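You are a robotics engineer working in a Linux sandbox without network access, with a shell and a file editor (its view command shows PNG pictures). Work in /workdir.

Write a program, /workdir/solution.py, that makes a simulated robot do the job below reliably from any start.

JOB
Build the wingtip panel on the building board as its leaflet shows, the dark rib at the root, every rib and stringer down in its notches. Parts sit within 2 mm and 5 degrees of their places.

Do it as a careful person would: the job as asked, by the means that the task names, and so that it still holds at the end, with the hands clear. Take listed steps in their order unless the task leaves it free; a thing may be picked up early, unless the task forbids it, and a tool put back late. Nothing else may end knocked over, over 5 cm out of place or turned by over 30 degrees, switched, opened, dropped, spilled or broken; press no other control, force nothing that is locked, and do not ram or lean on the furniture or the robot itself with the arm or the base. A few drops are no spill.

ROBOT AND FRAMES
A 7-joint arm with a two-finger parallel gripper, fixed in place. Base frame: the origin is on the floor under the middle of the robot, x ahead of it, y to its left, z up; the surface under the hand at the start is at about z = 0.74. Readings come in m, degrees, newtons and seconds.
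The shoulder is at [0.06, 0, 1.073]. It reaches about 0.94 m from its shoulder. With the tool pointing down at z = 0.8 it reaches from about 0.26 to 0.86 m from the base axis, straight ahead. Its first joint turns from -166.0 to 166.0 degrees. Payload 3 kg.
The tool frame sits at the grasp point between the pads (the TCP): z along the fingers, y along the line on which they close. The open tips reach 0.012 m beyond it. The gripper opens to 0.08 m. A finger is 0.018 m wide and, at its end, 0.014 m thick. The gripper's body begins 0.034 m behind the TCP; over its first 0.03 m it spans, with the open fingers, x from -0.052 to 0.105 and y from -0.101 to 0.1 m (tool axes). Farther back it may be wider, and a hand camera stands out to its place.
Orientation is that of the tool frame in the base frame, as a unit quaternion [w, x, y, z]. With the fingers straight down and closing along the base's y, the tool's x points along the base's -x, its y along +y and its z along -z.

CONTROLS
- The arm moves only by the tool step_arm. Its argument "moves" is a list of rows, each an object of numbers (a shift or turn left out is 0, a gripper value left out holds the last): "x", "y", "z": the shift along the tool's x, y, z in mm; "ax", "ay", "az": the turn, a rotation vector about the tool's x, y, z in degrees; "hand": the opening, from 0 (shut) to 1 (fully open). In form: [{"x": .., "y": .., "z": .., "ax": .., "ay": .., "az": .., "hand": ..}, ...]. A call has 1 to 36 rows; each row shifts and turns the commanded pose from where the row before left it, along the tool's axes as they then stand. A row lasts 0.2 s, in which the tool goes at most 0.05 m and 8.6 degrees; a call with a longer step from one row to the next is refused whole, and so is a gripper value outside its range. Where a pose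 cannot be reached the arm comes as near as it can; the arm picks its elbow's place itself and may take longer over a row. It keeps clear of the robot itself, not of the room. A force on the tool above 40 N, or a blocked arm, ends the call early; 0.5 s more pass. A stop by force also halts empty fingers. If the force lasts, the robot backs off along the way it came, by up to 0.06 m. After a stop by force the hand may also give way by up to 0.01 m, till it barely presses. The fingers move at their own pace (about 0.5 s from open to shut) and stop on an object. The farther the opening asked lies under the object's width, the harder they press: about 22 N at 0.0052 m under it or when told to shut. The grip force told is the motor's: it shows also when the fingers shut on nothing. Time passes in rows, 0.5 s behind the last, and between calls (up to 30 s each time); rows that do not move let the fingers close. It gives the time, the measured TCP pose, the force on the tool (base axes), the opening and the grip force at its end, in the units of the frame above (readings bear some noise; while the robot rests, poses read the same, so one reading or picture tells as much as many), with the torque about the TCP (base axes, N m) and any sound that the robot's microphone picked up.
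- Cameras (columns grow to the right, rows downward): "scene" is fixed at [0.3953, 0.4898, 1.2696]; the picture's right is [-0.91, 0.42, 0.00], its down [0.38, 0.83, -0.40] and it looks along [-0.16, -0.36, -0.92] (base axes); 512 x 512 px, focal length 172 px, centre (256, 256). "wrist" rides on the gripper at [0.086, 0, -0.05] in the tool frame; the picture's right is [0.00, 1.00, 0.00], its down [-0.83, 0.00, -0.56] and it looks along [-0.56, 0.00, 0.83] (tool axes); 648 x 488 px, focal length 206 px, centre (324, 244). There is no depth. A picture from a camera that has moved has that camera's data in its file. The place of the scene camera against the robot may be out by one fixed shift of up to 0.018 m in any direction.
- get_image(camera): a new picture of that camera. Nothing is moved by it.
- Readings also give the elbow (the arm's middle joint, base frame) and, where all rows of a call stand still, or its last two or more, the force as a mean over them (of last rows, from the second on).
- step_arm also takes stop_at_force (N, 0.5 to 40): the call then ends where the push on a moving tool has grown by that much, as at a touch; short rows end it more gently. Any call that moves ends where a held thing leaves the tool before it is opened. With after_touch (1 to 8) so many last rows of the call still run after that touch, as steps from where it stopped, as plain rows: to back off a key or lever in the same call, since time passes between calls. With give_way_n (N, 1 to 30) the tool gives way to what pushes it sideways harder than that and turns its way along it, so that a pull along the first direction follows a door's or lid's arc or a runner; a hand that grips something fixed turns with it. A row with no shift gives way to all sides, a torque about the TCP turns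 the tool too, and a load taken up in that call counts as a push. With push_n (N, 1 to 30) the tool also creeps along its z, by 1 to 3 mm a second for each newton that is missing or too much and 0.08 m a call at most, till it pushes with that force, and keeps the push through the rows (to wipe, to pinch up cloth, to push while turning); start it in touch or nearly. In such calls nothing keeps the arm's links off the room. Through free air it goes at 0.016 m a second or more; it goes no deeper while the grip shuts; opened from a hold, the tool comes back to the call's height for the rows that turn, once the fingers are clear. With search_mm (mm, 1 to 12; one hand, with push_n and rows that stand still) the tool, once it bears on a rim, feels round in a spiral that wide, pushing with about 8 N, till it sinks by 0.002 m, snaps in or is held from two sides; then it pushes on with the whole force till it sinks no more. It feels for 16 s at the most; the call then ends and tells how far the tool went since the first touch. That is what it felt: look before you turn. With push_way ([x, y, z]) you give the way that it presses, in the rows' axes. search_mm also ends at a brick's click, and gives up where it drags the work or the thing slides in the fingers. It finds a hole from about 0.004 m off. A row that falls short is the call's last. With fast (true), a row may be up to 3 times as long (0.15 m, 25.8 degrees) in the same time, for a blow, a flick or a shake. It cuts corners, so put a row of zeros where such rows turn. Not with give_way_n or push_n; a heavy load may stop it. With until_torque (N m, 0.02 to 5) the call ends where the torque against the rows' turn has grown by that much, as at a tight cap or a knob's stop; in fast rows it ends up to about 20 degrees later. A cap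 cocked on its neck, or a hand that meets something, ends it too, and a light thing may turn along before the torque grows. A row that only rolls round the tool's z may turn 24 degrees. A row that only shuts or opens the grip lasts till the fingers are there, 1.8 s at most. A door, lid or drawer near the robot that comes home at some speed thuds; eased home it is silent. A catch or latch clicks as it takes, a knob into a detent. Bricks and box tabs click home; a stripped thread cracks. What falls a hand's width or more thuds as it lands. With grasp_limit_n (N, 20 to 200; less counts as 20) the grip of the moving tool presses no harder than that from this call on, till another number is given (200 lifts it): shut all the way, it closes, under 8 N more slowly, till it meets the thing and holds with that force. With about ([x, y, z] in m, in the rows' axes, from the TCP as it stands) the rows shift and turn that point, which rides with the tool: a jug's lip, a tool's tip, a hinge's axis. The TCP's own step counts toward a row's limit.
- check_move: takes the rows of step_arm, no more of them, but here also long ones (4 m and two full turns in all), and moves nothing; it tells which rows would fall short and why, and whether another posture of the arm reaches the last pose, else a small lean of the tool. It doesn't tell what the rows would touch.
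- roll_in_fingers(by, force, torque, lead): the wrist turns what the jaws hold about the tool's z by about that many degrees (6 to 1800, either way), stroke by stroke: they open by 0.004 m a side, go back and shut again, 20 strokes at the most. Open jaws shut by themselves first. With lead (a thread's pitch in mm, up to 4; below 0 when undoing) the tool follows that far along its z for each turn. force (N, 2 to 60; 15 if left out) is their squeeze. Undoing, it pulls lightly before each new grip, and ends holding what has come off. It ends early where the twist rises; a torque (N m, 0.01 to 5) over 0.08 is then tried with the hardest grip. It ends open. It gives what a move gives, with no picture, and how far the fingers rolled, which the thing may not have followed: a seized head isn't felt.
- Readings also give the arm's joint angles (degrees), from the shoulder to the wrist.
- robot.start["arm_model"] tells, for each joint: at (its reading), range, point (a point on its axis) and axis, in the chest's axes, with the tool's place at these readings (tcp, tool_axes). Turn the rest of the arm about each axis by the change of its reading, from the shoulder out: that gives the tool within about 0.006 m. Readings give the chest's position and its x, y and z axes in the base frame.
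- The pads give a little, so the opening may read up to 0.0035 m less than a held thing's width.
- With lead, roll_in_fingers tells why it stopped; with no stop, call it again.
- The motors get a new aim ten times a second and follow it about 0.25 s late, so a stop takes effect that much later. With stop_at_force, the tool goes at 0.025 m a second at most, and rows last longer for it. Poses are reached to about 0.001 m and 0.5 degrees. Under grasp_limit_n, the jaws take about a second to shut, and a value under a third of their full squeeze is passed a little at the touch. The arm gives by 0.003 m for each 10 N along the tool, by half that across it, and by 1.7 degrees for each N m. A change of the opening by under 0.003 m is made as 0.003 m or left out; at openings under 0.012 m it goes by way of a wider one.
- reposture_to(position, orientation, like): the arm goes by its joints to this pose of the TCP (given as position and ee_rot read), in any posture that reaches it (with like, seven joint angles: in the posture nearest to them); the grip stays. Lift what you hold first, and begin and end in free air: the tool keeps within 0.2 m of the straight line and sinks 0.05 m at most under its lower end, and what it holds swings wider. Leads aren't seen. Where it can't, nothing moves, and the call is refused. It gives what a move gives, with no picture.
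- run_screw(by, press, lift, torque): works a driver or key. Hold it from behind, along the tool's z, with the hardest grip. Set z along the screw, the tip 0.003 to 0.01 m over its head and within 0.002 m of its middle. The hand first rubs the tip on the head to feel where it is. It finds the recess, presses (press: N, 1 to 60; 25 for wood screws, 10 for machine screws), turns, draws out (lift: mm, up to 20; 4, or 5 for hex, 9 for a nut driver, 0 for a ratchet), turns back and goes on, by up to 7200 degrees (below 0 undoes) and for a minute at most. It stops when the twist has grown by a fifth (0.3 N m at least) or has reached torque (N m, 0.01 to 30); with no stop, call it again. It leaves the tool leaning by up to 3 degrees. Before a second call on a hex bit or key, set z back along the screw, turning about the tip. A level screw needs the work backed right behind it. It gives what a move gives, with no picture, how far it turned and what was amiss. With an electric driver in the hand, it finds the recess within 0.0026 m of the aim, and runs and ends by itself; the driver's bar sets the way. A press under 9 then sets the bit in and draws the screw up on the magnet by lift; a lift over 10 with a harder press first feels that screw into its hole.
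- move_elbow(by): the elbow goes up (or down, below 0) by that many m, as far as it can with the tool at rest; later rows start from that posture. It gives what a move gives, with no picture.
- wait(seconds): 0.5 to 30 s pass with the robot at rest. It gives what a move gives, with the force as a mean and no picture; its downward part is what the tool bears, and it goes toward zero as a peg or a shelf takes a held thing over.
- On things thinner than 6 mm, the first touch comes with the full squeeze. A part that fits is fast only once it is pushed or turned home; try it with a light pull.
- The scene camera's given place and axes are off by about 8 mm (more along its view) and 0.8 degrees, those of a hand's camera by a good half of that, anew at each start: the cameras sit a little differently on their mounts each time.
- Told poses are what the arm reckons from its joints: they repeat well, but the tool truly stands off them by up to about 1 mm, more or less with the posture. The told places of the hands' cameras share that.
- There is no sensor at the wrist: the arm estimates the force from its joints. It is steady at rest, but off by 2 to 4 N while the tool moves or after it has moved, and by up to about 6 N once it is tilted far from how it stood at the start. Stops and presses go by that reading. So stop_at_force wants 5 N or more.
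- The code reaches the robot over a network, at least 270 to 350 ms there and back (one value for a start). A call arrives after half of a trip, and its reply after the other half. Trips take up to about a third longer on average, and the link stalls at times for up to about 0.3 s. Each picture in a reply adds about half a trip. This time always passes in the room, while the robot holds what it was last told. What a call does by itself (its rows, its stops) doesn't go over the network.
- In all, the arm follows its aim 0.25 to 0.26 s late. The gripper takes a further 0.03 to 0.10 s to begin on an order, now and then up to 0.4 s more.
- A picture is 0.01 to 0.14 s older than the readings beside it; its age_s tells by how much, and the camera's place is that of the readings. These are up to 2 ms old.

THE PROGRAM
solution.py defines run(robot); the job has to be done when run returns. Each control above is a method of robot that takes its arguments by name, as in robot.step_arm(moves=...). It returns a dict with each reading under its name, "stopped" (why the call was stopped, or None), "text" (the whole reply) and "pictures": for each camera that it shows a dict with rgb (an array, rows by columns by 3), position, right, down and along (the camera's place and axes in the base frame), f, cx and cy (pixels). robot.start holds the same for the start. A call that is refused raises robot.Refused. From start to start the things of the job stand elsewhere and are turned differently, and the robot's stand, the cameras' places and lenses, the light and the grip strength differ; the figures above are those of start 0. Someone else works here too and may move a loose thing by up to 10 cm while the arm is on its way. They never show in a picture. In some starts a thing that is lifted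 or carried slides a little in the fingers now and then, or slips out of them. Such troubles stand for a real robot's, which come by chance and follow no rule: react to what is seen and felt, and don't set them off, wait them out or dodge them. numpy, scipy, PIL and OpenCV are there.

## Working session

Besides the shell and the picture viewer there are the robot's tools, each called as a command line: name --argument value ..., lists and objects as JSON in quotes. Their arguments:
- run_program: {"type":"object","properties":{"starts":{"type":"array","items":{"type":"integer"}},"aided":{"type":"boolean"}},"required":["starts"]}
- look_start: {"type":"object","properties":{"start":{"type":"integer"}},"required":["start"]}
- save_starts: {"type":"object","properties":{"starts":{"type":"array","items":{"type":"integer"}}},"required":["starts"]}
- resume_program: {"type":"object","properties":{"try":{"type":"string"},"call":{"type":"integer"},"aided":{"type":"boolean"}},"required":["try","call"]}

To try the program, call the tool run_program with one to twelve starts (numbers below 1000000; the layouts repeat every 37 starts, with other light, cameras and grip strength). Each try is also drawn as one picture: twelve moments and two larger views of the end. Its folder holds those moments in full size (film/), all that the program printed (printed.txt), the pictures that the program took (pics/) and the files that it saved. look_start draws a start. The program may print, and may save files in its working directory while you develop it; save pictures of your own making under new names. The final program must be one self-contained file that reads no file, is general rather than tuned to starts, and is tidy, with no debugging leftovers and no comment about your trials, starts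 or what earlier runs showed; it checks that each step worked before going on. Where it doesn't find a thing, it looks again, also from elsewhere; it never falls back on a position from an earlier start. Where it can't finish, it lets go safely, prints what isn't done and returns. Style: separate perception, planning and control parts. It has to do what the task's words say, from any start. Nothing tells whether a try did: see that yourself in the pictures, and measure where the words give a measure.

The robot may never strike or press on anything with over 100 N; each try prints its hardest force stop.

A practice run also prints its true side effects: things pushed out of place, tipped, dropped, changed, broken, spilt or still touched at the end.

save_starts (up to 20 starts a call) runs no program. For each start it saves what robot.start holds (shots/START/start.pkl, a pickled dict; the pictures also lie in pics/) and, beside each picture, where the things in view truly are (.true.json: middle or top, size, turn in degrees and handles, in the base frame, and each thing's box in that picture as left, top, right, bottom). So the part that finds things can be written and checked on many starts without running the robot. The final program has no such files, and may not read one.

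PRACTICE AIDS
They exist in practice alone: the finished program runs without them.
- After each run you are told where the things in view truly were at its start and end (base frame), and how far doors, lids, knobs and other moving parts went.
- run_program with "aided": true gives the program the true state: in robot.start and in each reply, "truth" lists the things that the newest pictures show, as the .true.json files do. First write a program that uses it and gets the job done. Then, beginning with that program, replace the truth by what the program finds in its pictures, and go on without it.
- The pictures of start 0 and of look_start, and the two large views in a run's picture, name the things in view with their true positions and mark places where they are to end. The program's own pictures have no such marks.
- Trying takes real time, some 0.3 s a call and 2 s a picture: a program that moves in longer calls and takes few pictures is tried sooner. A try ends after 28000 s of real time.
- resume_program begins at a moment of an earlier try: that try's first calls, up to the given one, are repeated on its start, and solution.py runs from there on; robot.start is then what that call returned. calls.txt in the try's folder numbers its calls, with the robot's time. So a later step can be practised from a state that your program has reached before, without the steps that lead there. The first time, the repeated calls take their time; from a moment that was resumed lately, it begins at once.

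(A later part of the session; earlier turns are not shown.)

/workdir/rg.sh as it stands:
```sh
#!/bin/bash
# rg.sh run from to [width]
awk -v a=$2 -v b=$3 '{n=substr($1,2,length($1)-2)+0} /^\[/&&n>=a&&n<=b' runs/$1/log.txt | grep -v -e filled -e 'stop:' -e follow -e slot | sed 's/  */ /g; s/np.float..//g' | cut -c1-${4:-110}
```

run_program --starts '[20,21,22,23,24,25,26,27,28,29,30,31]'

```text
start 20: the program ran to its end; ended at 483 s after 319 calls; force stops 0; side effects: none; picture: runs/029_start20/film.png
truly, at the start (base frame, m): building board middle [0.352, 0.413, 0.752], turned -47.0 degrees; leading edge strip middle [0.552, 0.246, 0.763], turned 45.0 degrees; trailing edge strip middle [0.583, 0.214, 0.759], turned 45.0 degrees; slotted spar middle [0.697, 0.084, 0.751], turned -127.0 degrees; dark root rib middle [0.17, 0.669, 0.763], turned -27.0 degrees; wing rib middle [0.109, 0.7, 0.763], turned -27.0 degrees; wing rib middle [0.079, 0.715, 0.763], turned -27.0 degrees; wing rib middle [0.14, 0.684, 0.763], turned -27.0 degrees; wing rib middle [0.2, 0.653, 0.763], turned -27.0 degrees; wing rib middle [0.231, 0.638, 0.763], turned -27.0 degrees; square stringer middle [0.612, 0.186, 0.757], turned 45.0 degrees; square stringer middle [0.635, 0.162, 0.757], turned 45.0 degrees; rib holder middle [0.155, 0.676, 0.747], turned -27.0 degrees
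truly, at the end (base frame, m): building board middle [0.352, 0.413, 0.752], turned -47.0 degrees; leading edge strip middle [0.405, 0.463, 0.765], turned -47.0 degrees; trailing edge strip middle [0.297, 0.362, 0.761], turned -47.0 degrees; slotted spar middle [0.366, 0.426, 0.767], turned -47.0 degrees; dark root rib middle [0.256, 0.515, 0.771], turned -47.0 degrees; wing rib middle [0.409, 0.352, 0.771], turned -47.0 degrees; wing rib middle [0.294, 0.474, 0.771], turned -47.0 degrees; wing rib middle [0.448, 0.311, 0.771], turned -47.0 degrees; wing rib middle [0.332, 0.433, 0.771], turned -47.0 degrees; wing rib middle [0.371, 0.393, 0.771], turned -47.0 degrees; square stringer middle [0.336, 0.398, 0.775], turned 133.0 degrees; square stringer middle [0.384, 0.443, 0.781], turned 133.0 degrees; leaflet middle [0.535, 0.631, 0.873], turned -46.0 degrees; strip rest middle [0.604, 0.193, 0.751], turned 45.0 degrees; rib holder middle [0.155, 0.676, 0.747], turned -27.0 degrees
the panel is built

start 21: the program ran to its end; ended at 501 s after 308 calls; force stops 0; side effects: none; picture: runs/029_start21/film.png
truly, at the start (base frame, m): building board middle [0.354, 0.482, 0.752], turned -44.0 degrees; leading edge strip middle [0.483, 0.271, 0.763], turned 51.0 degrees; trailing edge strip middle [0.518, 0.243, 0.759], turned 51.0 degrees; slotted spar middle [0.602, 0.175, 0.765], turned 51.0 degrees; dark root rib middle [0.109, 0.709, 0.763], turned -70.0 degrees; wing rib middle [0.086, 0.772, 0.763], turned -70.0 degrees; wing rib middle [0.074, 0.804, 0.763], turned -70.0 degrees; wing rib middle [0.098, 0.741, 0.763], turned -70.0 degrees; wing rib middle [0.121, 0.677, 0.763], turned -70.0 degrees; wing rib middle [0.132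, 0.645, 0.763], turned -70.0 degrees; square stringer middle [0.549, 0.218, 0.757], turned 51.0 degrees; square stringer middle [0.575, 0.197, 0.757], turned 51.0 degrees; rib holder middle [0.103, 0.725, 0.747], turned -70.0 degrees
truly, at the end (base frame, m): building board middle [0.354, 0.482, 0.752], turned -44.0 degrees; leading edge strip middle [0.405, 0.536, 0.765], turned -44.0 degrees; trailing edge strip middle [0.303, 0.428, 0.761], turned -44.0 degrees; slotted spar middle [0.368, 0.496, 0.767], turned 136.0 degrees; dark root rib middle [0.253, 0.579, 0.771], turned -44.0 degrees; wing rib middle [0.375, 0.463, 0.771], turned -44.0 degrees; wing rib middle [0.334, 0.502, 0.771], turned -44.0 degrees; wing rib middle [0.294, 0.54, 0.771], turned -44.0 degrees; wing rib middle [0.415, 0.425, 0.771], turned -44.0 degrees; square stringer middle [0.384, 0.515, 0.781], turned 136.0 degrees; square stringer middle [0.34, 0.468, 0.775], turned 136.0 degrees; leaflet middle [0.5, 0.657, 0.873], turned -45.0 degrees; strip rest middle [0.542, 0.223, 0.751], turned 51.0 degrees; rib holder middle [0.103, 0.732, 0.747], turned -68.0 degrees
the rib is no longer where it was seen
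the panel is built

start 22: the program ran to its end; ended at 363 s after 232 calls; force stops 0; side effects: none; picture: runs/029_start22/film.png
truly, at the start (base frame, m): building board middle [0.699, 0.09, 0.752], turned -93.0 degrees; leading edge strip middle [0.722, -0.159, 0.763], turned 0.0 degrees; trailing edge strip middle [0.722, -0.204, 0.759], turned 0.0 degrees; slotted spar middle [0.725, -0.362, 0.751], turned 179.0 degrees; dark root rib middle [0.691, 0.39, 0.763], turned -82.0 degrees; wing rib middle [0.681, 0.458, 0.763], turned -82.0 degrees; wing rib middle [0.676, 0.491, 0.763], turned -82.0 degrees; wing rib middle [0.686, 0.424, 0.763], turned -82.0 degrees; wing rib middle [0.696, 0.357, 0.763], turned -82.0 degrees; wing rib middle [0.701, 0.323, 0.763], turned -82.0 degrees; square stringer middle [0.722, -0.244, 0.757], turned 0.0 degrees; square stringer middle [0.723, -0.277, 0.757], turned 0.0 degrees; rib holder middle [0.689, 0.407, 0.747], turned -82.0 degrees
truly, at the end (base frame, m): building board middle [0.699, 0.09, 0.752], turned -93.0 degrees; leading edge strip middle [0.773, 0.086, 0.765], turned -93.0 degrees; trailing edge strip middle [0.625, 0.094, 0.761], turned -93.0 degrees; slotted spar middle [0.719, 0.089, 0.767], turned -93.0 degrees; dark root rib middle [0.706, 0.23, 0.771], turned -93.0 degrees; wing rib middle [0.681, 0.458, 0.763], turned -82.0 degrees; wing rib middle [0.703, 0.174, 0.771], turned -93.0 degrees; wing rib middle [0.698, 0.062, 0.771], turned -93.0 degrees; wing rib middle [0.701, 0.118, 0.771], turned -93.0 degrees; wing rib middle [0.701, 0.323, 0.763], turned -82.0 degrees; square stringer middle [0.722, -0.244, 0.757], turned 0.0 degrees; square stringer middle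 [0.723, -0.277, 0.757], turned 0.0 degrees; rib holder middle [0.689, 0.407, 0.747], turned -82.0 degrees; leaflet middle [0.961, 0.113, 0.873], turned -89.0 degrees
the rib has slipped out of the fingers

start 23: the program ran to its end; ended at 173 s after 117 calls; force stops 0; side effects: wp trail is still touched; picture: runs/029_start23/film.png
truly, at the start (base frame, m): building board middle [0.405, 0.428, 0.752], turned -46.0 degrees; leading edge strip middle [0.534, 0.244, 0.763], turned 45.0 degrees; trailing edge strip middle [0.566, 0.212, 0.759], turned 45.0 degrees; slotted spar middle [0.73, 0.123, 0.751], turned 58.0 degrees; dark root rib middle [0.187, 0.652, 0.763], turned -24.0 degrees; wing rib middle [0.125, 0.68, 0.763], turned -24.0 degrees; wing rib middle [0.094, 0.694, 0.763], turned -24.0 degrees; wing rib middle [0.156, 0.666, 0.763], turned -24.0 degrees; wing rib middle [0.218, 0.638, 0.763], turned -24.0 degrees; wing rib middle [0.249, 0.624, 0.763], turned -24.0 degrees; square stringer middle [0.594, 0.184, 0.757], turned 45.0 degrees; square stringer middle [0.617, 0.161, 0.757], turned 45.0 degrees; strip rest middle [0.587, 0.191, 0.751], turned 45.0 degrees
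truly, at the end (base frame, m): building board middle [0.405, 0.428, 0.752], turned -46.0 degrees; leading edge strip middle [0.534, 0.244, 0.763], turned 45.0 degrees; trailing edge strip middle [0.351, 0.377, 0.773], turned -46.0 degrees; slotted spar middle [0.73, 0.123, 0.751], turned 58.0 degrees; dark root rib middle [0.187, 0.652, 0.763], turned -24.0 degrees; wing rib middle [0.125, 0.68, 0.763], turned -24.0 degrees; wing rib middle [0.094, 0.694, 0.763], turned -24.0 degrees; wing rib middle [0.156, 0.666, 0.763], turned -24.0 degrees; wing rib middle [0.218, 0.638, 0.763], turned -24.0 degrees; wing rib middle [0.249, 0.624, 0.763], turned -24.0 degrees; square stringer middle [0.594, 0.184, 0.757], turned 45.0 degrees; square stringer middle [0.617, 0.161, 0.757], turned 45.0 degrees; leaflet middle [0.567, 0.6, 0.873], turned -45.0 degrees; strip rest middle [0.587, 0.191, 0.751], turned 45.0 degrees; rib holder middle [0.171, 0.659, 0.747], turned -24.0 degrees
the trailing edge does not go into its seat

start 24: the program ran to its end; ended at 546 s after 329 calls; force stops 0; side effects: none; picture: runs/029_start24/film.png
truly, at the start (base frame, m): building board middle [0.319, 0.52, 0.752], turned -44.0 degrees; leading edge strip middle [0.539, 0.35, 0.763], turned 62.0 degrees; trailing edge strip middle [0.579, 0.328, 0.759], turned 62.0 degrees; slotted spar middle [0.674, 0.277, 0.765], turned 62.0 degrees; dark root rib middle [0.13, 0.771, 0.763], turned -28.0 degrees; wing rib middle [0.07, 0.802, 0.763], turned -28.0 degrees; wing rib middle [0.04, 0.818, 0.763], turned -28.0 degrees; wing rib middle [0.1, 0.787, 0.763], turned -28.0 degrees; wing rib middle [0.161, 0.755, 0.763], turned -28.0 degrees; wing rib middle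 [0.191, 0.739, 0.763], turned -28.0 degrees; square stringer middle [0.614, 0.309, 0.757], turned 62.0 degrees; square stringer middle [0.643, 0.294, 0.757], turned 62.0 degrees
truly, at the end (base frame, m): building board middle [0.319, 0.52, 0.752], turned -44.0 degrees; leading edge strip middle [0.371, 0.572, 0.765], turned -44.0 degrees; trailing edge strip middle [0.267, 0.467, 0.761], turned -44.0 degrees; slotted spar middle [0.333, 0.534, 0.767], turned 136.0 degrees; dark root rib middle [0.22, 0.619, 0.771], turned -45.0 degrees; wing rib middle [0.3, 0.54, 0.771], turned -44.0 degrees; wing rib middle [0.34, 0.501, 0.771], turned -44.0 degrees; wing rib middle [0.26, 0.579, 0.771], turned -45.0 degrees; wing rib middle [0.38, 0.461, 0.771], turned -44.0 degrees; square stringer middle [0.305, 0.506, 0.775], turned 135.0 degrees; square stringer middle [0.35, 0.552, 0.781], turned 135.0 degrees; leaflet middle [0.483, 0.724, 0.873], turned -46.0 degrees; rib holder middle [0.115, 0.779, 0.747], turned -28.0 degrees; strip rest middle [0.605, 0.314, 0.751], turned 62.0 degrees
the panel is built

start 25: the program ran to its end; ended at 542 s after 347 calls; force stops 0; side effects: none; picture: runs/029_start25/film.png
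truly, at the start (base frame, m): building board middle [0.788, 0.083, 0.752], turned -85.0 degrees; leading edge strip middle [0.753, -0.148, 0.763], turned 1.0 degrees; trailing edge strip middle [0.754, -0.193, 0.759], turned 1.0 degrees; slotted spar middle [0.755, -0.301, 0.765], turned 1.0 degrees; dark root rib middle [0.711, 0.416, 0.763], turned -77.0 degrees; wing rib middle [0.696, 0.482, 0.763], turned -77.0 degrees; wing rib middle [0.689, 0.515, 0.763], turned -77.0 degrees; wing rib middle [0.703, 0.449, 0.763], turned -77.0 degrees; wing rib middle [0.718, 0.383, 0.763], turned -77.0 degrees; wing rib middle [0.726, 0.349, 0.763], turned -77.0 degrees; square stringer middle [0.754, -0.233, 0.757], turned 1.0 degrees; square stringer middle [0.755, -0.266, 0.757], turned 1.0 degrees
truly, at the end (base frame, m): building board middle [0.788, 0.083, 0.752], turned -85.0 degrees; leading edge strip middle [0.862, 0.089, 0.765], turned -85.0 degrees; trailing edge strip middle [0.714, 0.077, 0.761], turned -85.0 degrees; slotted spar middle [0.809, 0.085, 0.767], turned 95.0 degrees; dark root rib middle [0.779, 0.223, 0.771], turned -86.0 degrees; wing rib middle [0.792, 0.055, 0.771], turned -85.0 degrees; wing rib middle [0.788, 0.111, 0.771], turned -85.0 degrees; wing rib middle [0.801, -0.056, 0.771], turned -85.0 degrees; wing rib middle [0.797, -0.001, 0.771], turned -86.0 degrees; wing rib middle [0.783, 0.167, 0.771], turned -85.0 degrees; square stringer middle [0.769, 0.082, 0.775], turned 95.0 degrees; square stringer middle [0.834, 0.086, 0.781], turned 95.0 degrees; leaflet middle [1.023, 0.048, 0.873], turned -90.0 degrees; strip rest middle [0.754, -0.223, 0.751], turned 1.0 degrees; rib holder middle [0.707, 0.433, 0.747], turned -78.0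 degrees
the panel is built

start 26: the program ran to its end; ended at 515 s after 357 calls; force stops 0; side effects: none; picture: runs/029_start26/film.png
truly, at the start (base frame, m): building board middle [0.489, 0.524, 0.752], turned -36.0 degrees; leading edge strip middle [0.629, 0.309, 0.763], turned 48.0 degrees; trailing edge strip middle [0.662, 0.279, 0.759], turned 48.0 degrees; slotted spar middle [0.835, 0.2, 0.751], turned 51.0 degrees; dark root rib middle [0.267, 0.727, 0.763], turned -48.0 degrees; wing rib middle [0.221, 0.777, 0.763], turned -48.0 degrees; wing rib middle [0.198, 0.802, 0.763], turned -48.0 degrees; wing rib middle [0.244, 0.752, 0.763], turned -48.0 degrees; wing rib middle [0.29, 0.702, 0.763], turned -48.0 degrees; wing rib middle [0.313, 0.677, 0.763], turned -48.0 degrees; square stringer middle [0.692, 0.252, 0.757], turned 48.0 degrees; square stringer middle [0.717, 0.23, 0.757], turned 48.0 degrees; strip rest middle [0.685, 0.259, 0.751], turned 48.0 degrees
truly, at the end (base frame, m): building board middle [0.489, 0.524, 0.752], turned -36.0 degrees; leading edge strip middle [0.533, 0.584, 0.765], turned -36.0 degrees; trailing edge strip middle [0.446, 0.464, 0.761], turned -36.0 degrees; slotted spar middle [0.501, 0.54, 0.767], turned 144.0 degrees; dark root rib middle [0.377, 0.607, 0.771], turned -36.0 degrees; wing rib middle [0.513, 0.508, 0.771], turned -36.0 degrees; wing rib middle [0.422, 0.574, 0.771], turned -36.0 degrees; wing rib middle [0.603, 0.442, 0.771], turned -36.0 degrees; wing rib middle [0.558, 0.475, 0.771], turned -36.0 degrees; wing rib middle [0.468, 0.541, 0.771], turned -36.0 degrees; square stringer middle [0.515, 0.561, 0.781], turned 144.0 degrees; square stringer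 middle [0.477, 0.508, 0.775], turned 144.0 degrees; leaflet middle [0.659, 0.708, 0.873], turned -43.0 degrees; strip rest middle [0.685, 0.259, 0.751], turned 48.0 degrees; rib holder middle [0.25, 0.748, 0.747], turned -45.0 degrees
the rib is no longer where it was seen
the panel is built

start 27: the program ran to its end; ended at 504 s after 304 calls; force stops 0; side effects: none; picture: runs/029_start27/film.png
truly, at the start (base frame, m): building board middle [0.31, 0.494, 0.752], turned -53.0 degrees; leading edge strip middle [0.461, 0.294, 0.763], turned 46.0 degrees; trailing edge strip middle [0.494, 0.263, 0.759], turned 46.0 degrees; slotted spar middle [0.619, 0.137, 0.751], turned 44.0 degrees; dark root rib middle [0.076, 0.757, 0.763], turned -15.0 degrees; wing rib middle [0.01, 0.774, 0.763], turned -15.0 degrees; wing rib middle [-0.023, 0.782, 0.763], turned -15.0 degrees; wing rib middle [0.043, 0.765, 0.763], turned -15.0 degrees; wing rib middle [0.109, 0.748, 0.763], turned -15.0 degrees; wing rib middle [0.142, 0.739, 0.763], turned -15.0 degrees; square stringer middle [0.523, 0.235, 0.757], turned 46.0 degrees; square stringer middle [0.546, 0.212, 0.757], turned 46.0 degrees; strip rest middle [0.515, 0.242, 0.751], turned 46.0 degrees
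truly, at the end (base frame, m): building board middle [0.31, 0.494, 0.752], turned -53.0 degrees; leading edge strip middle [0.368, 0.539, 0.765], turned -53.0 degrees; trailing edge strip middle [0.25, 0.449, 0.761], turned -53.0 degrees; slotted spar middle [0.326, 0.506, 0.767], turned 127.0 degrees; dark root rib middle [0.226, 0.606, 0.771], turned -53.0 degrees; wing rib middle [0.361, 0.428, 0.771], turned -53.0 degrees; wing rib middle [0.293, 0.517, 0.771], turned -53.0 degrees; wing rib middle [0.327, 0.473, 0.771], turned -53.0 degrees; wing rib middle [0.26, 0.562, 0.771], turned -53.0 degrees; square stringer middle [0.345, 0.522, 0.781], turned 127.0 degrees; square stringer middle [0.294, 0.482, 0.775], turned 127.0 degrees; leaflet middle [0.431, 0.731, 0.873], turned -46.0 degrees; strip rest middle [0.515, 0.242, 0.751], turned 46.0 degrees; rib holder middle [0.059, 0.761, 0.747], turned -15.0 degrees
the panel is built

start 28: the program ran to its end; ended at 523 s after 315 calls; force stops 0; side effects: none; picture: runs/029_start28/film.png
truly, at the start (base frame, m): building board middle [0.399, 0.565, 0.752], turned -49.0 degrees; leading edge strip middle [0.534, 0.385, 0.763], turned 45.0 degrees; trailing edge strip middle [0.566, 0.354, 0.759], turned 45.0 degrees; slotted spar middle [0.69, 0.236, 0.751], turned -147.0 degrees; dark root rib middle [0.129, 0.771, 0.763], turned -28.0 degrees; wing rib middle [0.069, 0.802, 0.763], turned -28.0 degrees; wing rib middle [0.039, 0.818, 0.763], turned -28.0 degrees; wing rib middle [0.099, 0.787, 0.763], turned -28.0 degrees; wing rib middle [0.159, 0.755, 0.763], turned -28.0 degrees; wing rib middle [0.189, 0.739, 0.763], turned -28.0 degrees; square stringer middle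 [0.594, 0.325, 0.757], turned 45.0 degrees; square stringer middle [0.617, 0.302, 0.757], turned 45.0 degrees
truly, at the end (base frame, m): building board middle [0.399, 0.565, 0.752], turned -49.0 degrees; leading edge strip middle [0.455, 0.613, 0.765], turned -49.0 degrees; trailing edge strip middle [0.343, 0.516, 0.761], turned -49.0 degrees; slotted spar middle [0.414, 0.578, 0.767], turned -49.0 degrees; dark root rib middle [0.308, 0.672, 0.771], turned -49.0 degrees; wing rib middle [0.381, 0.587, 0.771], turned -49.0 degrees; wing rib middle [0.455, 0.502, 0.771], turned -49.0 degrees; wing rib middle [0.418, 0.544, 0.771], turned -49.0 degrees; wing rib middle [0.491, 0.46, 0.771], turned -49.0 degrees; wing rib middle [0.345, 0.629, 0.771], turned -49.0 degrees; square stringer middle [0.432, 0.595, 0.781], turned 131.0 degrees; square stringer middle [0.383, 0.553, 0.775], turned 131.0 degrees; leaflet middle [0.554, 0.737, 0.873], turned -45.0 degrees; strip rest middle [0.587, 0.332, 0.751], turned 45.0 degrees; rib holder middle [0.114, 0.779, 0.747], turned -27.0 degrees
the spar is no longer where it was seen
the panel is built

start 29: the program ran to its end; ended at 541 s after 334 calls; force stops 0; side effects: none; picture: runs/029_start29/film.png
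truly, at the start (base frame, m): building board middle [0.381, 0.494, 0.752], turned -47.0 degrees; leading edge strip middle [0.545, 0.328, 0.763], turned 45.0 degrees; trailing edge strip middle [0.577, 0.297, 0.759], turned 45.0 degrees; slotted spar middle [0.692, 0.184, 0.751], turned 53.0 degrees; dark root rib middle [0.128, 0.715, 0.763], turned -68.0 degrees; wing rib middle [0.102, 0.778, 0.763], turned -68.0 degrees; wing rib middle [0.089, 0.81, 0.763], turned -68.0 degrees; wing rib middle [0.115, 0.747, 0.763], turned -68.0 degrees; wing rib middle [0.141, 0.684, 0.763], turned -68.0 degrees; wing rib middle [0.154, 0.652, 0.763], turned -68.0 degrees; square stringer middle [0.605, 0.269, 0.757], turned 45.0 degrees; square stringer middle [0.629, 0.246, 0.757], turned 45.0 degrees; strip rest middle [0.598, 0.276, 0.751], turned 45.0 degrees
truly, at the end (base frame, m): building board middle [0.381, 0.494, 0.752], turned -47.0 degrees; leading edge strip middle [0.434, 0.545, 0.765], turned -47.0 degrees; trailing edge strip middle [0.326, 0.443, 0.761], turned -47.0 degrees; slotted spar middle [0.395, 0.508, 0.767], turned 133.0 degrees; dark root rib middle [0.285, 0.597, 0.771], turned -47.0 degrees; wing rib middle [0.439, 0.433, 0.771], turned -47.0 degrees; wing rib middle [0.324, 0.556, 0.771], turned -47.0 degrees; wing rib middle [0.362, 0.515, 0.771], turned -47.0 degrees; wing rib middle [0.4, 0.474, 0.771], turned -47.0 degrees; square stringer middle [0.366, 0.48, 0.775], turned 133.0 degrees; square stringer middle [0.413, 0.525, 0.781], turned 133.0 degrees; leaflet middle [0.516, 0.686, 0.873], turned -46.0 degrees; strip rest middle [0.598, 0.276, 0.751], turned 45.0 degrees; rib holder middle [0.12, 0.735, 0.747], turned -67.0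 degrees
the panel is built

start 30: the program ran to its end; ended at 539 s after 339 calls; force stops 0; side effects: none; picture: runs/029_start30/film.png
truly, at the start (base frame, m): building board middle [0.469, -0.275, 0.752], turned -133.0 degrees; leading edge strip middle [0.252, -0.456, 0.763], turned -21.0 degrees; trailing edge strip middle [0.235, -0.498, 0.759], turned -21.0 degrees; slotted spar middle [0.196, -0.599, 0.765], turned -21.0 degrees; dark root rib middle [0.724, -0.056, 0.763], turned -108.0 degrees; wing rib middle [0.745, 0.009, 0.763], turned -108.0 degrees; wing rib middle [0.756, 0.041, 0.763], turned -108.0 degrees; wing rib middle [0.735, -0.024, 0.763], turned -108.0 degrees; wing rib middle [0.713, -0.088, 0.763], turned -108.0 degrees; wing rib middle [0.703, -0.121, 0.763], turned -108.0 degrees; square stringer middle [0.221, -0.535, 0.757], turned -21.0 degrees; square stringer middle [0.209, -0.566, 0.757], turned -21.0 degrees; rib holder middle [0.729, -0.04, 0.747], turned -108.0 degrees
truly, at the end (base frame, m): building board middle [0.469, -0.275, 0.752], turned -133.0 degrees; leading edge strip middle [0.523, -0.325, 0.765], turned -133.0 degrees; trailing edge strip middle [0.414, -0.224, 0.761], turned -133.0 degrees; slotted spar middle [0.483, -0.288, 0.767], turned 47.0 degrees; dark root rib middle [0.564, -0.173, 0.771], turned -133.0 degrees; wing rib middle [0.45, -0.296, 0.771], turned -133.0 degrees; wing rib middle [0.526, -0.214, 0.771], turned -133.0 degrees; wing rib middle [0.374, -0.378, 0.771], turned -133.0 degrees; wing rib middle [0.412, -0.337, 0.771], turned -133.0 degrees; wing rib middle [0.488, -0.255, 0.771], turned -133.0 degrees; square stringer middle [0.454, -0.26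, 0.775], turned 47.0 degrees; square stringer middle [0.502, -0.305, 0.781], turned 47.0 degrees; leaflet middle [0.678, -0.474, 0.873], turned -132.0 degrees; strip rest middle [0.225, -0.526, 0.751], turned -21.0 degrees; rib holder middle [0.729, -0.04, 0.747], turned -108.0 degrees
the panel is built

start 31: the program ran to its end; ended at 518 s after 349 calls; force stops 0; side effects: none; picture: runs/029_start31/film.png
truly, at the start (base frame, m): building board middle [0.474, 0.429, 0.752], turned -47.0 degrees; leading edge strip middle [0.702, 0.315, 0.763], turned 50.0 degrees; trailing edge strip middle [0.736, 0.286, 0.759], turned 50.0 degrees; slotted spar middle [0.838, 0.154, 0.751], turned -146.0 degrees; dark root rib middle [0.203, 0.573, 0.763], turned -50.0 degrees; wing rib middle [0.159, 0.624, 0.763], turned -50.0 degrees; wing rib middle [0.137, 0.65, 0.763], turned -50.0 degrees; wing rib middle [0.181, 0.599, 0.763], turned -50.0 degrees; wing rib middle [0.225, 0.547, 0.763], turned -50.0 degrees; wing rib middle [0.247, 0.521, 0.763], turned -50.0 degrees; square stringer middle [0.767, 0.26, 0.757], turned 50.0 degrees; square stringer middle [0.792, 0.239, 0.757], turned 50.0 degrees
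truly, at the end (base frame, m): building board middle [0.474, 0.429, 0.752], turned -47.0 degrees; leading edge strip middle [0.528, 0.48, 0.765], turned -47.0 degrees; trailing edge strip middle [0.42, 0.378, 0.761], turned -47.0 degrees; slotted spar middle [0.489, 0.442, 0.767], turned -47.0 degrees; dark root rib middle [0.378, 0.531, 0.771], turned -47.0 degrees; wing rib middle [0.532, 0.368, 0.771], turned -47.0 degrees; wing rib middle [0.417, 0.49, 0.771], turned -47.0 degrees; wing rib middle [0.455, 0.45, 0.771], turned -47.0 degrees; wing rib middle [0.571, 0.328, 0.771], turned -47.0 degrees; wing rib middle [0.494, 0.409, 0.771], turned -47.0 degrees; square stringer middle [0.459, 0.415, 0.775], turned 133.0 degrees; square stringer middle [0.507, 0.459, 0.781], turned 133.0 degrees; leaflet middle [0.596, 0.633, 0.873], turned -44.0 degrees; rib holder middle [0.192, 0.586, 0.747], turned -50.0 degrees; strip rest middle [0.759, 0.267, 0.751], turned 50.0 degrees
the panel is built
```

```bash
cd /workdir; python3 sm.py 029; ./rg.sh 029_start23 15 50 150 | head -60
```

```text
029_start20 t1 l1 s1 d1 r2 r2 r2 r2 r2 s2 s2 | max [0.6 0.8 0.9 1.2 0.2 0.1] sup 0.75 fol 0.74 |  
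029_start21 t1 l1 s1 d1 r2 r1 r1 r1 r0 r2 s2 s2 | max [0.7 0.8 0.6 1.7 0.3 0.2] sup 0.00 fol 0.66 | [110]slidd(-1,-0,2) [185]slidr(-0,-5,0) [193]slidr(-0,2,1) [223]astray3 [225]the rib is no longer where it was seen [240]slidr(1,-3,-1) 
029_start22 t1 l1 s1 d2 r2 r1 r1 r0 | max [0.8 0.6 1.  1.4 0.1 0.1] sup 0.89 fol 0.63 | [90]slids(-0,-2,-0) [181]slidr(-0,-3,1) [228]the rib has slipped out of the fingers 
029_start23 t17! | max [0. 0. 0. 0. 0. 0.] sup 0.00 fol 0.90 | [117]the trailing edge does not go into its seat 
029_start24 t1 l1 s1 d1 r2 r2 r2 r2 r1 s2 s2 | max [0.4 1.  0.6 1.5 0.3 0.2] sup 0.00 fol 0.59 |  
029_start25 t1 l1 s1 d1 r2 r2 r2 r1 r1 s2 s2 | max [0.4 0.6 0.9 2.4 0.5 0.1] sup 0.77 fol 0.68 |  
029_start26 t1 l1 s1 d1 r2 r1 r2 r0 r1 r2 s2 s2 | max [0.6 0.5 0.7 2.4 0.2 0.3] sup 0.83 fol 0.67 | [26]slidt(1,-4,-0) [150]slidr(-1,-4,2) [192]slidr(-1,-0,2) [235]the rib is no longer where it was seen 
029_start27 t1 l1 s1 d2 r1 r2 r2 r2 r1 s2 s2 | max [0.9 0.8 0.7 1.4 0.3 0.3] sup 0.00 fol 0.67 | [185]slidr(-0,-6,1) 
029_start28 t1 l1 s0 s1 d1 r2 r2 r2 r2 r1 s2 s2 | max [0.6 0.5 0.7 1.5 0.3 0.2] sup 0.73 fol 0.63 | [75]the spar is no longer where it was seen [88]slids(2,-1,-0) 
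029_start29 t1 l1 s1 d2 r3 r2 r2 r2 r1 s2 s2 | max [0.5 0.5 0.5 1.7 0.4 0.2] sup 0.00 fol 0.61 | [203]slidr(-0,-3,1) 
029_start30 t1 l1 s1 d2 r1 r2 r1 r2 r2 s2 s2 | max [0.4 0.7 0.6 1.4 0.5 0.1] sup 0.00 fol 0.66 |  
029_start31 t1 l1 s1 d1 r2 r2 r1 r1 r1 s2 s2 | max [0.6 1.  0.7 1.7 0.2 0.3] sup 0.76 fol 0.69 | [26]slidt(-0,-3,-0) [136]slidd(-0,-2,0) [162]slidr(-1,-2,2) [164]slidr(1,-2,-2) [229]slidr(-1,-3,1) [295]slids(-1,-5,-0) 
[17] scan [543.62 244.65 754. ]
[17] found leading edge [534.2 244.09 755.2 ] 45.21 [ 0.7 -0.01] 0.88
[17] found spar [730.9 123.54 740.72] 58.65 [-1.22 -0.03] 0.84
[17] found trailing edge [566.13 212.42 755.42] 45.22 [-0.44 -0.02] 0.83
[17] found stringer [618.1 160.89 754.78] 45.17 [-0.12 0.07] 0.83
[17] found stringer [594.5 184.12 755.04] 45.24 [ 0.18 -0.15] 0.81
[17] grip 1.19 [ 0. 0. 9.7 0. -0. -0. ] [0. 0. 0. 0. 0. 0.]
[19] near [-0.3 -0.15 -0.38 -0.36 0.14 -0.02] 0.95 0.87 236.28
[21] down False [ 0.39 -0.6 0.15 0.19 -0.08 0.03] [-0.3 0.4 1.2]
[22] shut 21.10 [-0.4 0.3 1.3]
[24] slid? 0.92 0.58 0.93 0.66 [-0.04 0.69 -0.29]
[24] hold [-0.04 -0. 0.6 0.08 -0.25 0.1 ] 0.92 0.58 21.10
[26] slid? 0.85 0.39 0.89 0.64 [ 1.07 -0.43 -0.08]
[26] hold [ 1.07 -0.01 -0.43 -0.09 -0.08 -0. ] 0.89 0.64 21.10
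[26] align 0 [ 1.55 -0.18 13.18 -0.33 -0.19 0.33] 1.55 1.10
[28] slid? 0.89 0.54 0.89 0.54 [ 0.21 -0.01 0.02]
[28] hold [ 0.19 0.01 -0.02 -0.14 0.03 0. ] 0.89 0.54 21.10
[28] align 1 [ 0.81 0.44 0.15 -0.47 -0.12 -0.55] 0.82 1.96
[30] slid? 0.87 0.46 0.87 0.50 [-0.09 0.06 -0.04]
[30] hold [-0.04 -0.01 0.04 0.02 -0.02 -0. ] 0.87 0.46 21.10
[30] align 2 [-0.07 -0.03 0.12 -0.4 -0.15 -0.05] 0.07 0.16
[31] DOWN True 7.37 4.91 [-0.5 -0.1 0.8] [ 0.16 -0.02 -0.02]
[32] slid? 0.86 0.47 0.85 0.46 [ 0.05 -0.24 1.33]
[32] hold [ 0.04 0.04 -0.22 0.06 1.31 0.11] 0.86 0.47 21.10
[32] sits (0, 0) [ 0.2 -0.6 4.76 -0.35 1.37 0.13]
[34] slid? 0.88 0.45 0.88 0.45 [ 0.12 -0.04 0.03]
[34] hold [ 0.12 -0.02 -0.03 -0.08 0.03 0.01] 0.88 0.45 21.10
[34] align 0 [ 0.36 -0.61 -0.19 -0.43 1.19 0.06] 0.39 0.76
[36] slid? 0.86 0.36 0.86 0.46 [ 0.35 -0.07 0.06]
[36] hold [-0.04 -0. -0.02 0.03 0.02 0. ] 0.86 0.36 21.10
[36] align 1 [-0.22 -0.02 0.12 -0.53 0.22 0.16] 0.23 0.45
[38] slid? 0.87 0.43 0.86 0.43 [ 0.07 -0.05 0.02]
[38] hold [ 0.07 0. -0.05 -0.04 0.01 -0. ] 0.87 0.43 21.10
[38] align 2 [ 0.11 -0.06 -0.27 -0.15 0.07 0.16] 0.11 0.49
[40] slid? 0.84 0.46 0.84 0.53 [ 0.4 -0.01 -0.01]
[40] hold [-0.08 -0. 0.02 0.04 -0.02 -0. ] 0.84 0.46 21.10
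[40] align 3 [ 0.07 -0.04 -0.38 -0.07 0.07 -0.29] 0.07 0.85
[42] slid? 0.86 0.42 0.86 0.49 [ 0.23 -0.06 0.03]
[42] hold [ 0.19 -0.01 -0.04 -0.06 0.02 -0. ] 0.86 0.42 21.10
[42] align 4 [ 0.12 -0.07 -0.26 -0.12 0.1 0.07] 0.12 0.27
[43] DOWN True 7.29 8.24 [-1.6 -0.1 0.6] [ 0.12 -0.07 0.06]
[45] DOWN True 5.59 8.04 [-2.1 0.3 0.3] [-0.04 -0.09 -0.15]
[47] DOWN False 5.09 5.24 [-0.8 0.5 1.3] [ 0.09 0.06 -0.11]
[48] slid? 0.83 0.47 0.85 0.57 [-0.49 -0. 0.83]
[48] hold [-0.09 0.04 -0.06 0.13 0.82 0.02] 0.83 0.47 21.10
[48] sits (0, 0) [ 0.59 -0.65 5.21 0.02 1.16 0.15]
[50] slid? 0.87 0.48 0.87 0.48 [ 0.05 -0.04 0.03]
[50] hold [ 0.05 -0.04 -0.03 -0.11 0.03 -0.02] 0.87 0.48 21.10
[50] align 0 [ 0.59 -0.41 -0.39 -0.1 0.94 0.07] 0.61 0.60
```

```bash
cd /workdir; for s in 21 26; do n=$(grep "no longer" runs/029_start$s/log.txt | head -1 | sed 's/\[\([0-9]*\)\].*/\1/'); echo == $s $n; grep -e "rack" -e near -e "  down" -e shut -e "grip " -e HOLD runs/029_start$s/log.txt | sed 's/  */ /g; s/np.float..//g' | cut -c1-150 | awk -v a=$((n-60)) -v b=$((n+8)) '{n=substr($1,2,length($1)-2)+0} n>=a&&n<=b'; done; tail -22 runs/029_start22/log.txt | grep -v -e filled -e follow | sed 's/  */ /g' | cut -c1-130
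```

```text
== 21 225
[178] grip 0.49 [ 3. 0. 23.5 0. -12.56 179.56] [0. 0. 0. 0. 0. 0.]
[180] near [-0.49 0.27 0.15 0.36 0.03 0.04] 0.86 0.74 127.35
[182] down False [ 0.42 -0.24 0.33 -0.05 -0.13 -0.2 ] [ 0.1 -1.9 -1.3]
[183] shut 3.50 [ 1.3 -3.4 -1.8]
[185] HOLD [-0.01 0.66 -4.71 7.87 0.35 0.29] 0.93 0.71 3.50
[200] grip 0.03 [ 3. 0. 23.5 0. -0. -0. ] [0. 0. 0. 0. 0. 0.]
[202] near [-0.49 3.49 0.18 0.04 -0. 0.21] 0.93 0.52 215.98
[204] down False [-0.6 -0.09 0.5 0.16 -0.05 -0.14] [ 1.4 -0.4 -1.1]
[205] shut 3.50 [ 0. -0.3 -0.4]
[207] HOLD [ 0.17 -0.09 0.11 -0.11 -0.29 0.09] 0.91 0.46 3.50
[222] grip 0.06 [ 3. 0. 23.5 -0. -0. -0. ] [0. 0. 0. 0. 0. 0.]
[225] near [-0.01 2.36 -0. -0.02 -0.01 0.09] 0.56 0.28 206.32
[227] rack? [ 86.31 772.84 748. ] (array([102.67, 727.18, 741.05]), 20.07912444667404, (0.9419664104197811))
[231] rack [102.84 727.16 741.08] 20.00 0.89 [('r', 0.48, 21)]
[231] grip 0.25 [ 3. -0. 23.5 4. -0. 0. ] [0. 0. 0. 0. 0. 0.]
[233] near [-0.15 -0.03 -0.07 0.14 -0.01 0.38] 0.73 0.63 127.70
== 26 235
[176] HOLD [-0.05 0.03 0.04 0.15 0.12 0.01] 0.89 0.48 3.50
[203] grip 0.47 [ 3. -0. 23.5 8. -0. -0. ] [0. 0. 0. 0. 0. 0.]
[205] near [-0.64 -0.04 0. 0.08 -0.01 -0.06] 0.82 0.55 119.17
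[207] down False [-0.22 0.09 -0.79 -0.06 -0.2 0.12] [2.1 0.4 0.8]
[208] shut 3.50 [2.2 0.7 0.4]
[210] HOLD [-0.03 -0.04 0.2 8.19 0.28 -0.24] 0.88 0.45 3.50
[233] grip 0.07 [ 3. 0. 23.5 -0. -0. 0. ] [0. 0. 0. 0. 0. 0.]
[235] near [ 3.31 1.9 0.09 0.25 -0. -0.13] 0.51 0.26 173.53
[237] rack? [244.85 751.89 748. ] (array([254.36, 741.88, 741.71]), 42.131551375421736, (0.8998247824695059))
[241] rack [254.61 741.9 741.15] 42.15 0.85 [('r', 0.79, 42), ('r', 0.47, 42)]
[241] grip 0.03 [ 3. 0. 23.5 0. -0. -0. ] [0. 0. 0. 0. 0. 0.]
[243] near [-0.92 0.18 0.25 0.07 -0. -0. ] 0.91 0.47 166.85
[215] sits (0, 0) [-0.96 0.67 0.34 -0.05 0.32 -0.12]
[222] INSPECT trailing edge at x 0, y -75 mm [-0.83 0.37 0.97 0.04 -0.11 0.06] 0.91 0.75
[222] INSPECT leading edge at x 0, y 73 mm [ 0.02 0.07 0.66 0.2 0.03 -0.1 ] 0.94 0.87
[222] INSPECT spar at x 0, y 19 mm [-0.07 0.2 0.36 1.38 0.1 -0.06] 0.90 0.77
[222] INSPECT dark rib at x -140, y 0 mm [-0.1 0.16 0.81 0.12 0.08 0.06] 0.89 0.76
[222] INSPECT rib at x -84, y 0 mm [-0.43 0.59 0.52 -0.06 0.04 -0.09] 0.92 0.88
[222] INSPECT rib at x -28, y 0 mm [-0.52 0.6 0.44 -0.02 0.03 -0.13] 0.92 0.83
[222] INSPECT rib at x 28, y 0 mm [-0.52 0.57 0.46 0.13 -0.03 -0.12] 0.90 0.76
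[222] ===== rib at x 84, y 0 mm
[222] grip 0.03 [ 3. 0. 23.5 -0. -0. -0. ] [0. 0. 0. 0. 0. 0.]
[224] near [-0.84 0.2 0.13 0.1 -0.01 0.07] 0.95 0.70 254.57
[226] down False [-0.27 -0.25 0.59 0.05 0.23 -0.09] [0.1 1.2 1.9]
[227] shut 3.20 [0.1 1.3 1.9]
[228] stop: stopped in row 4: the held thing left the tool; the commanded pose is now the measured one
[228] SETBACK the rib has slipped out of the fingers
[228] SLIP at [702.8 323.2 796.1] [-233.24 -9.12 39.7 ]
[232] scan [702.8 323.2 754. ]
[232] END 263.68
```

```bash
cd /workdir; grep -e DOWN -e sits -e stuck -e "stop:" runs/029_start23/log.txt | sed 's/  */ /g' | cut -c1-120; grep -B3 DOWN runs/029_start23/log.txt | grep align | sed 's/  */ /g' | cut -c1-100; for s in 20 21 22 24 25 26 27 28 29 30 31; do grep -e " sits" -e "grip " runs/029_start$s/log.txt | head -4 | sed 's/  */ /g' | awk '{printf "%s ", /grip/ ? "g"$3 : $0}' | sed 's/\[[0-9]*\] sits (0, 0)//g'; echo; done
```

```text
[31] stop: stopped in row 6: the force on the tool changed by as much as was asked; the commanded pose now lies on the r
[31] DOWN True 7.37 4.91 [-0.5 -0.1 0.8] [ 0.16 -0.02 -0.02]
[32] sits (0, 0) [ 0.2 -0.6 4.76 -0.35 1.37 0.13]
[43] stop: stopped in row 5: the force on the tool changed by as much as was asked; the commanded pose now lies on the r
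[43] DOWN True 7.29 8.24 [-1.6 -0.1 0.6] [ 0.12 -0.07 0.06]
[45] stop: stopped in row 4: the force on the tool changed by as much as was asked; the commanded pose now lies on the r
[45] DOWN True 5.59 8.04 [-2.1 0.3 0.3] [-0.04 -0.09 -0.15]
[47] DOWN False 5.09 5.24 [-0.8 0.5 1.3] [ 0.09 0.06 -0.11]
[48] sits (0, 0) [ 0.59 -0.65 5.21 0.02 1.16 0.15]
[61] stop: stopped in row 4: the force on the tool changed by as much as was asked; the commanded pose now lies on the r
[61] DOWN True 7.49 8.41 [-1.6 0.2 0.1] [ 0.1 -0.15 -0.02]
[63] stop: stopped in row 3: the force on the tool changed by as much as was asked; the commanded pose now lies on the r
[63] DOWN True 5.89 8.72 [-1.6 -0.3 0. ] [ 0.1 -0.09 -0.02]
[65] stop: stopped in row 4: the force on the tool changed by as much as was asked; the commanded pose now lies on the r
[65] DOWN True 5.99 8.51 [-0.5 0.2 0.5] [ 0.06 -0.01 0.05]
[67] stop: stopped in row 5: the force on the tool changed by as much as was asked; the commanded pose now lies on the r
[67] DOWN True 6.09 8.32 [-1.2 0.2 0.7] [-0.11 -0.06 -0.03]
[69] stop: stopped in row 3: the force on the tool changed by as much as was asked; the commanded pose now lies on the r
[69] DOWN True 5.39 8.31 [-1.3 0.4 1. ] [0.03 0.1 0.09]
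[70] stuck (0, 0.4) [-0.24 0.81 8.54 -0.32 0.23 -0.05]
[83] DOWN False 7.51 4.88 [-1.2 -0.3 2.9] [ 0.14 -0.11 0.06]
[84] sits (0, -0.4) [-0.26 0.01 5.08 -0.09 1.45 0.04]
[93] stop: stopped in row 7: the force on the tool changed by as much as was asked; the commanded pose now lies on the r
[93] DOWN True 7.76 5.22 [-0.5 0.3 0.3] [ 0.02 -0.11 -0.07]
[94] sits (-0.5, 0) [-0.25 0.05 5.12 -0.14 1.47 -0.01]
[101] stop: stopped in row 6: the force on the tool changed by as much as was asked; the commanded pose now lies on the 
[101] DOWN True 8.09 7.87 [-0.5 0.4 0.4] [ 0.04 -0.21 -0.1 ]
[103] stop: stopped in row 4: the force on the tool changed by as much as was asked; the commanded pose now lies on the 
[103] DOWN True 5.39 7.68 [-0.5 0.4 -0.1] [-0.12 -0.25 -0.06]
[105] DOWN False 5.39 5.06 [-0.5 -0.7 2.3] [ 0.16 -0.05 0.11]
[106] sits (0.5, 0) [ 0.77 -0.28 4.95 -0.1 1.13 0.01]
[111] stop: stopped in row 5: the force on the tool changed by as much as was asked; the commanded pose now lies on the 
[111] DOWN True 7.79 8.91 [-1.6 -1.7 2.6] [0.21 0.04 0.18]
[113] stop: stopped in row 4: the force on the tool changed by as much as was asked; the commanded pose now lies on the 
[113] DOWN True 6.59 8.71 [-1.6 -1.3 3. ] [ 0.04 -0.17 0. ]
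[115] DOWN False 6.40 5.00 [ 0. -1.3 5.3] [ 0.24 0.08 -0.02]
[116] sits (0, 0) [ 0.42 -0.46 4.92 -0.29 1.3 0.08]
[30] align 2 [-0.07 -0.03 0.12 -0.4 -0.15 -0.05] 0.07 0.16
[42] align 4 [ 0.12 -0.07 -0.26 -0.12 0.1 0.07] 0.12 0.27
[60] align 5 [-0.13 -0.21 -0.19 -0.22 0.19 -0. ] 0.13 0.22
[82] align 5 [-0.09 0.1 -0.21 -0.13 0.26 -0.05] 0.10 0.25
[92] align 3 [-0.14 -0.13 -0.07 -0.2 0.13 0.02] 0.14 0.19
[100] align 2 [ 0.12 0.05 0.37 -0.09 -0.06 -0.09] 0.12 0.30
[110] align 1 [-0.1 0.14 -0.09 -0.25 0.12 0.06] 0.10 0.30
g1.64  [-0.05 0.09 4.99 0.09 -0.11 0.04] g0.49  [-0.05 0.03 2.69 0.17 0.24 0. ] 
g1.79  [ 0.1 0.1 4.43 0.16 -0.19 0.05] g1.89  [-0.46 0.31 2.97 0.22 0.23 -0.06] 
g1.41  [ 0.07 -0.1 4.92 0.01 0.39 0.02] g0.62  [0.04 0.03 3.36 0.03 0.01 0.02] 
g2.08  [-0.02 -0.01 3.28 -0. 0.5 0.06] g1.07  [ 0.06 0.22 3.88 0.04 -0.11 0.06] 
g0.72  [-0.16 0.05 3.25 0.23 -0.31 0.04] g1.88  [-0.04 0.97 3.02 0.09 -0.08 -0.01] 
g0.83  [ 0.55 -0.02 3.85 -0.22 0.73 0.02] g0.57  [-0.24 0.02 2.75 0.43 0.11 0.01] 
g2.33  [ 0.41 0.22 3.4 0.3 -0.43 0.02] g0.85  [0.32 0.05 3.68 0.04 0.28 0.04] 
g1.11  [ 0.12 -0.13 3.74 0.32 0.14 -0.04] g1.61  [ 0.02 0.43 2.92 0.14 -0.14 -0.08] 
g1.35  [-0.27 -0.31 4.77 0.24 0.01 -0. ] g1.66  [ 0.27 0.3 2.21 -0.17 -0.07 0.03] 
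g1.37  [ 0.15 -0.08 5.29 -0.2 -0.06 0.07] g0.35  [ 0.21 0.03 3.31 0.17 0.15 -0.01] 
g1.24  [ 0.52 0.11 4.35 -0.27 0.97 -0.08] g1.42  [ 0.14 0.74 3.42 0.17 0.18 -0.06] 
```

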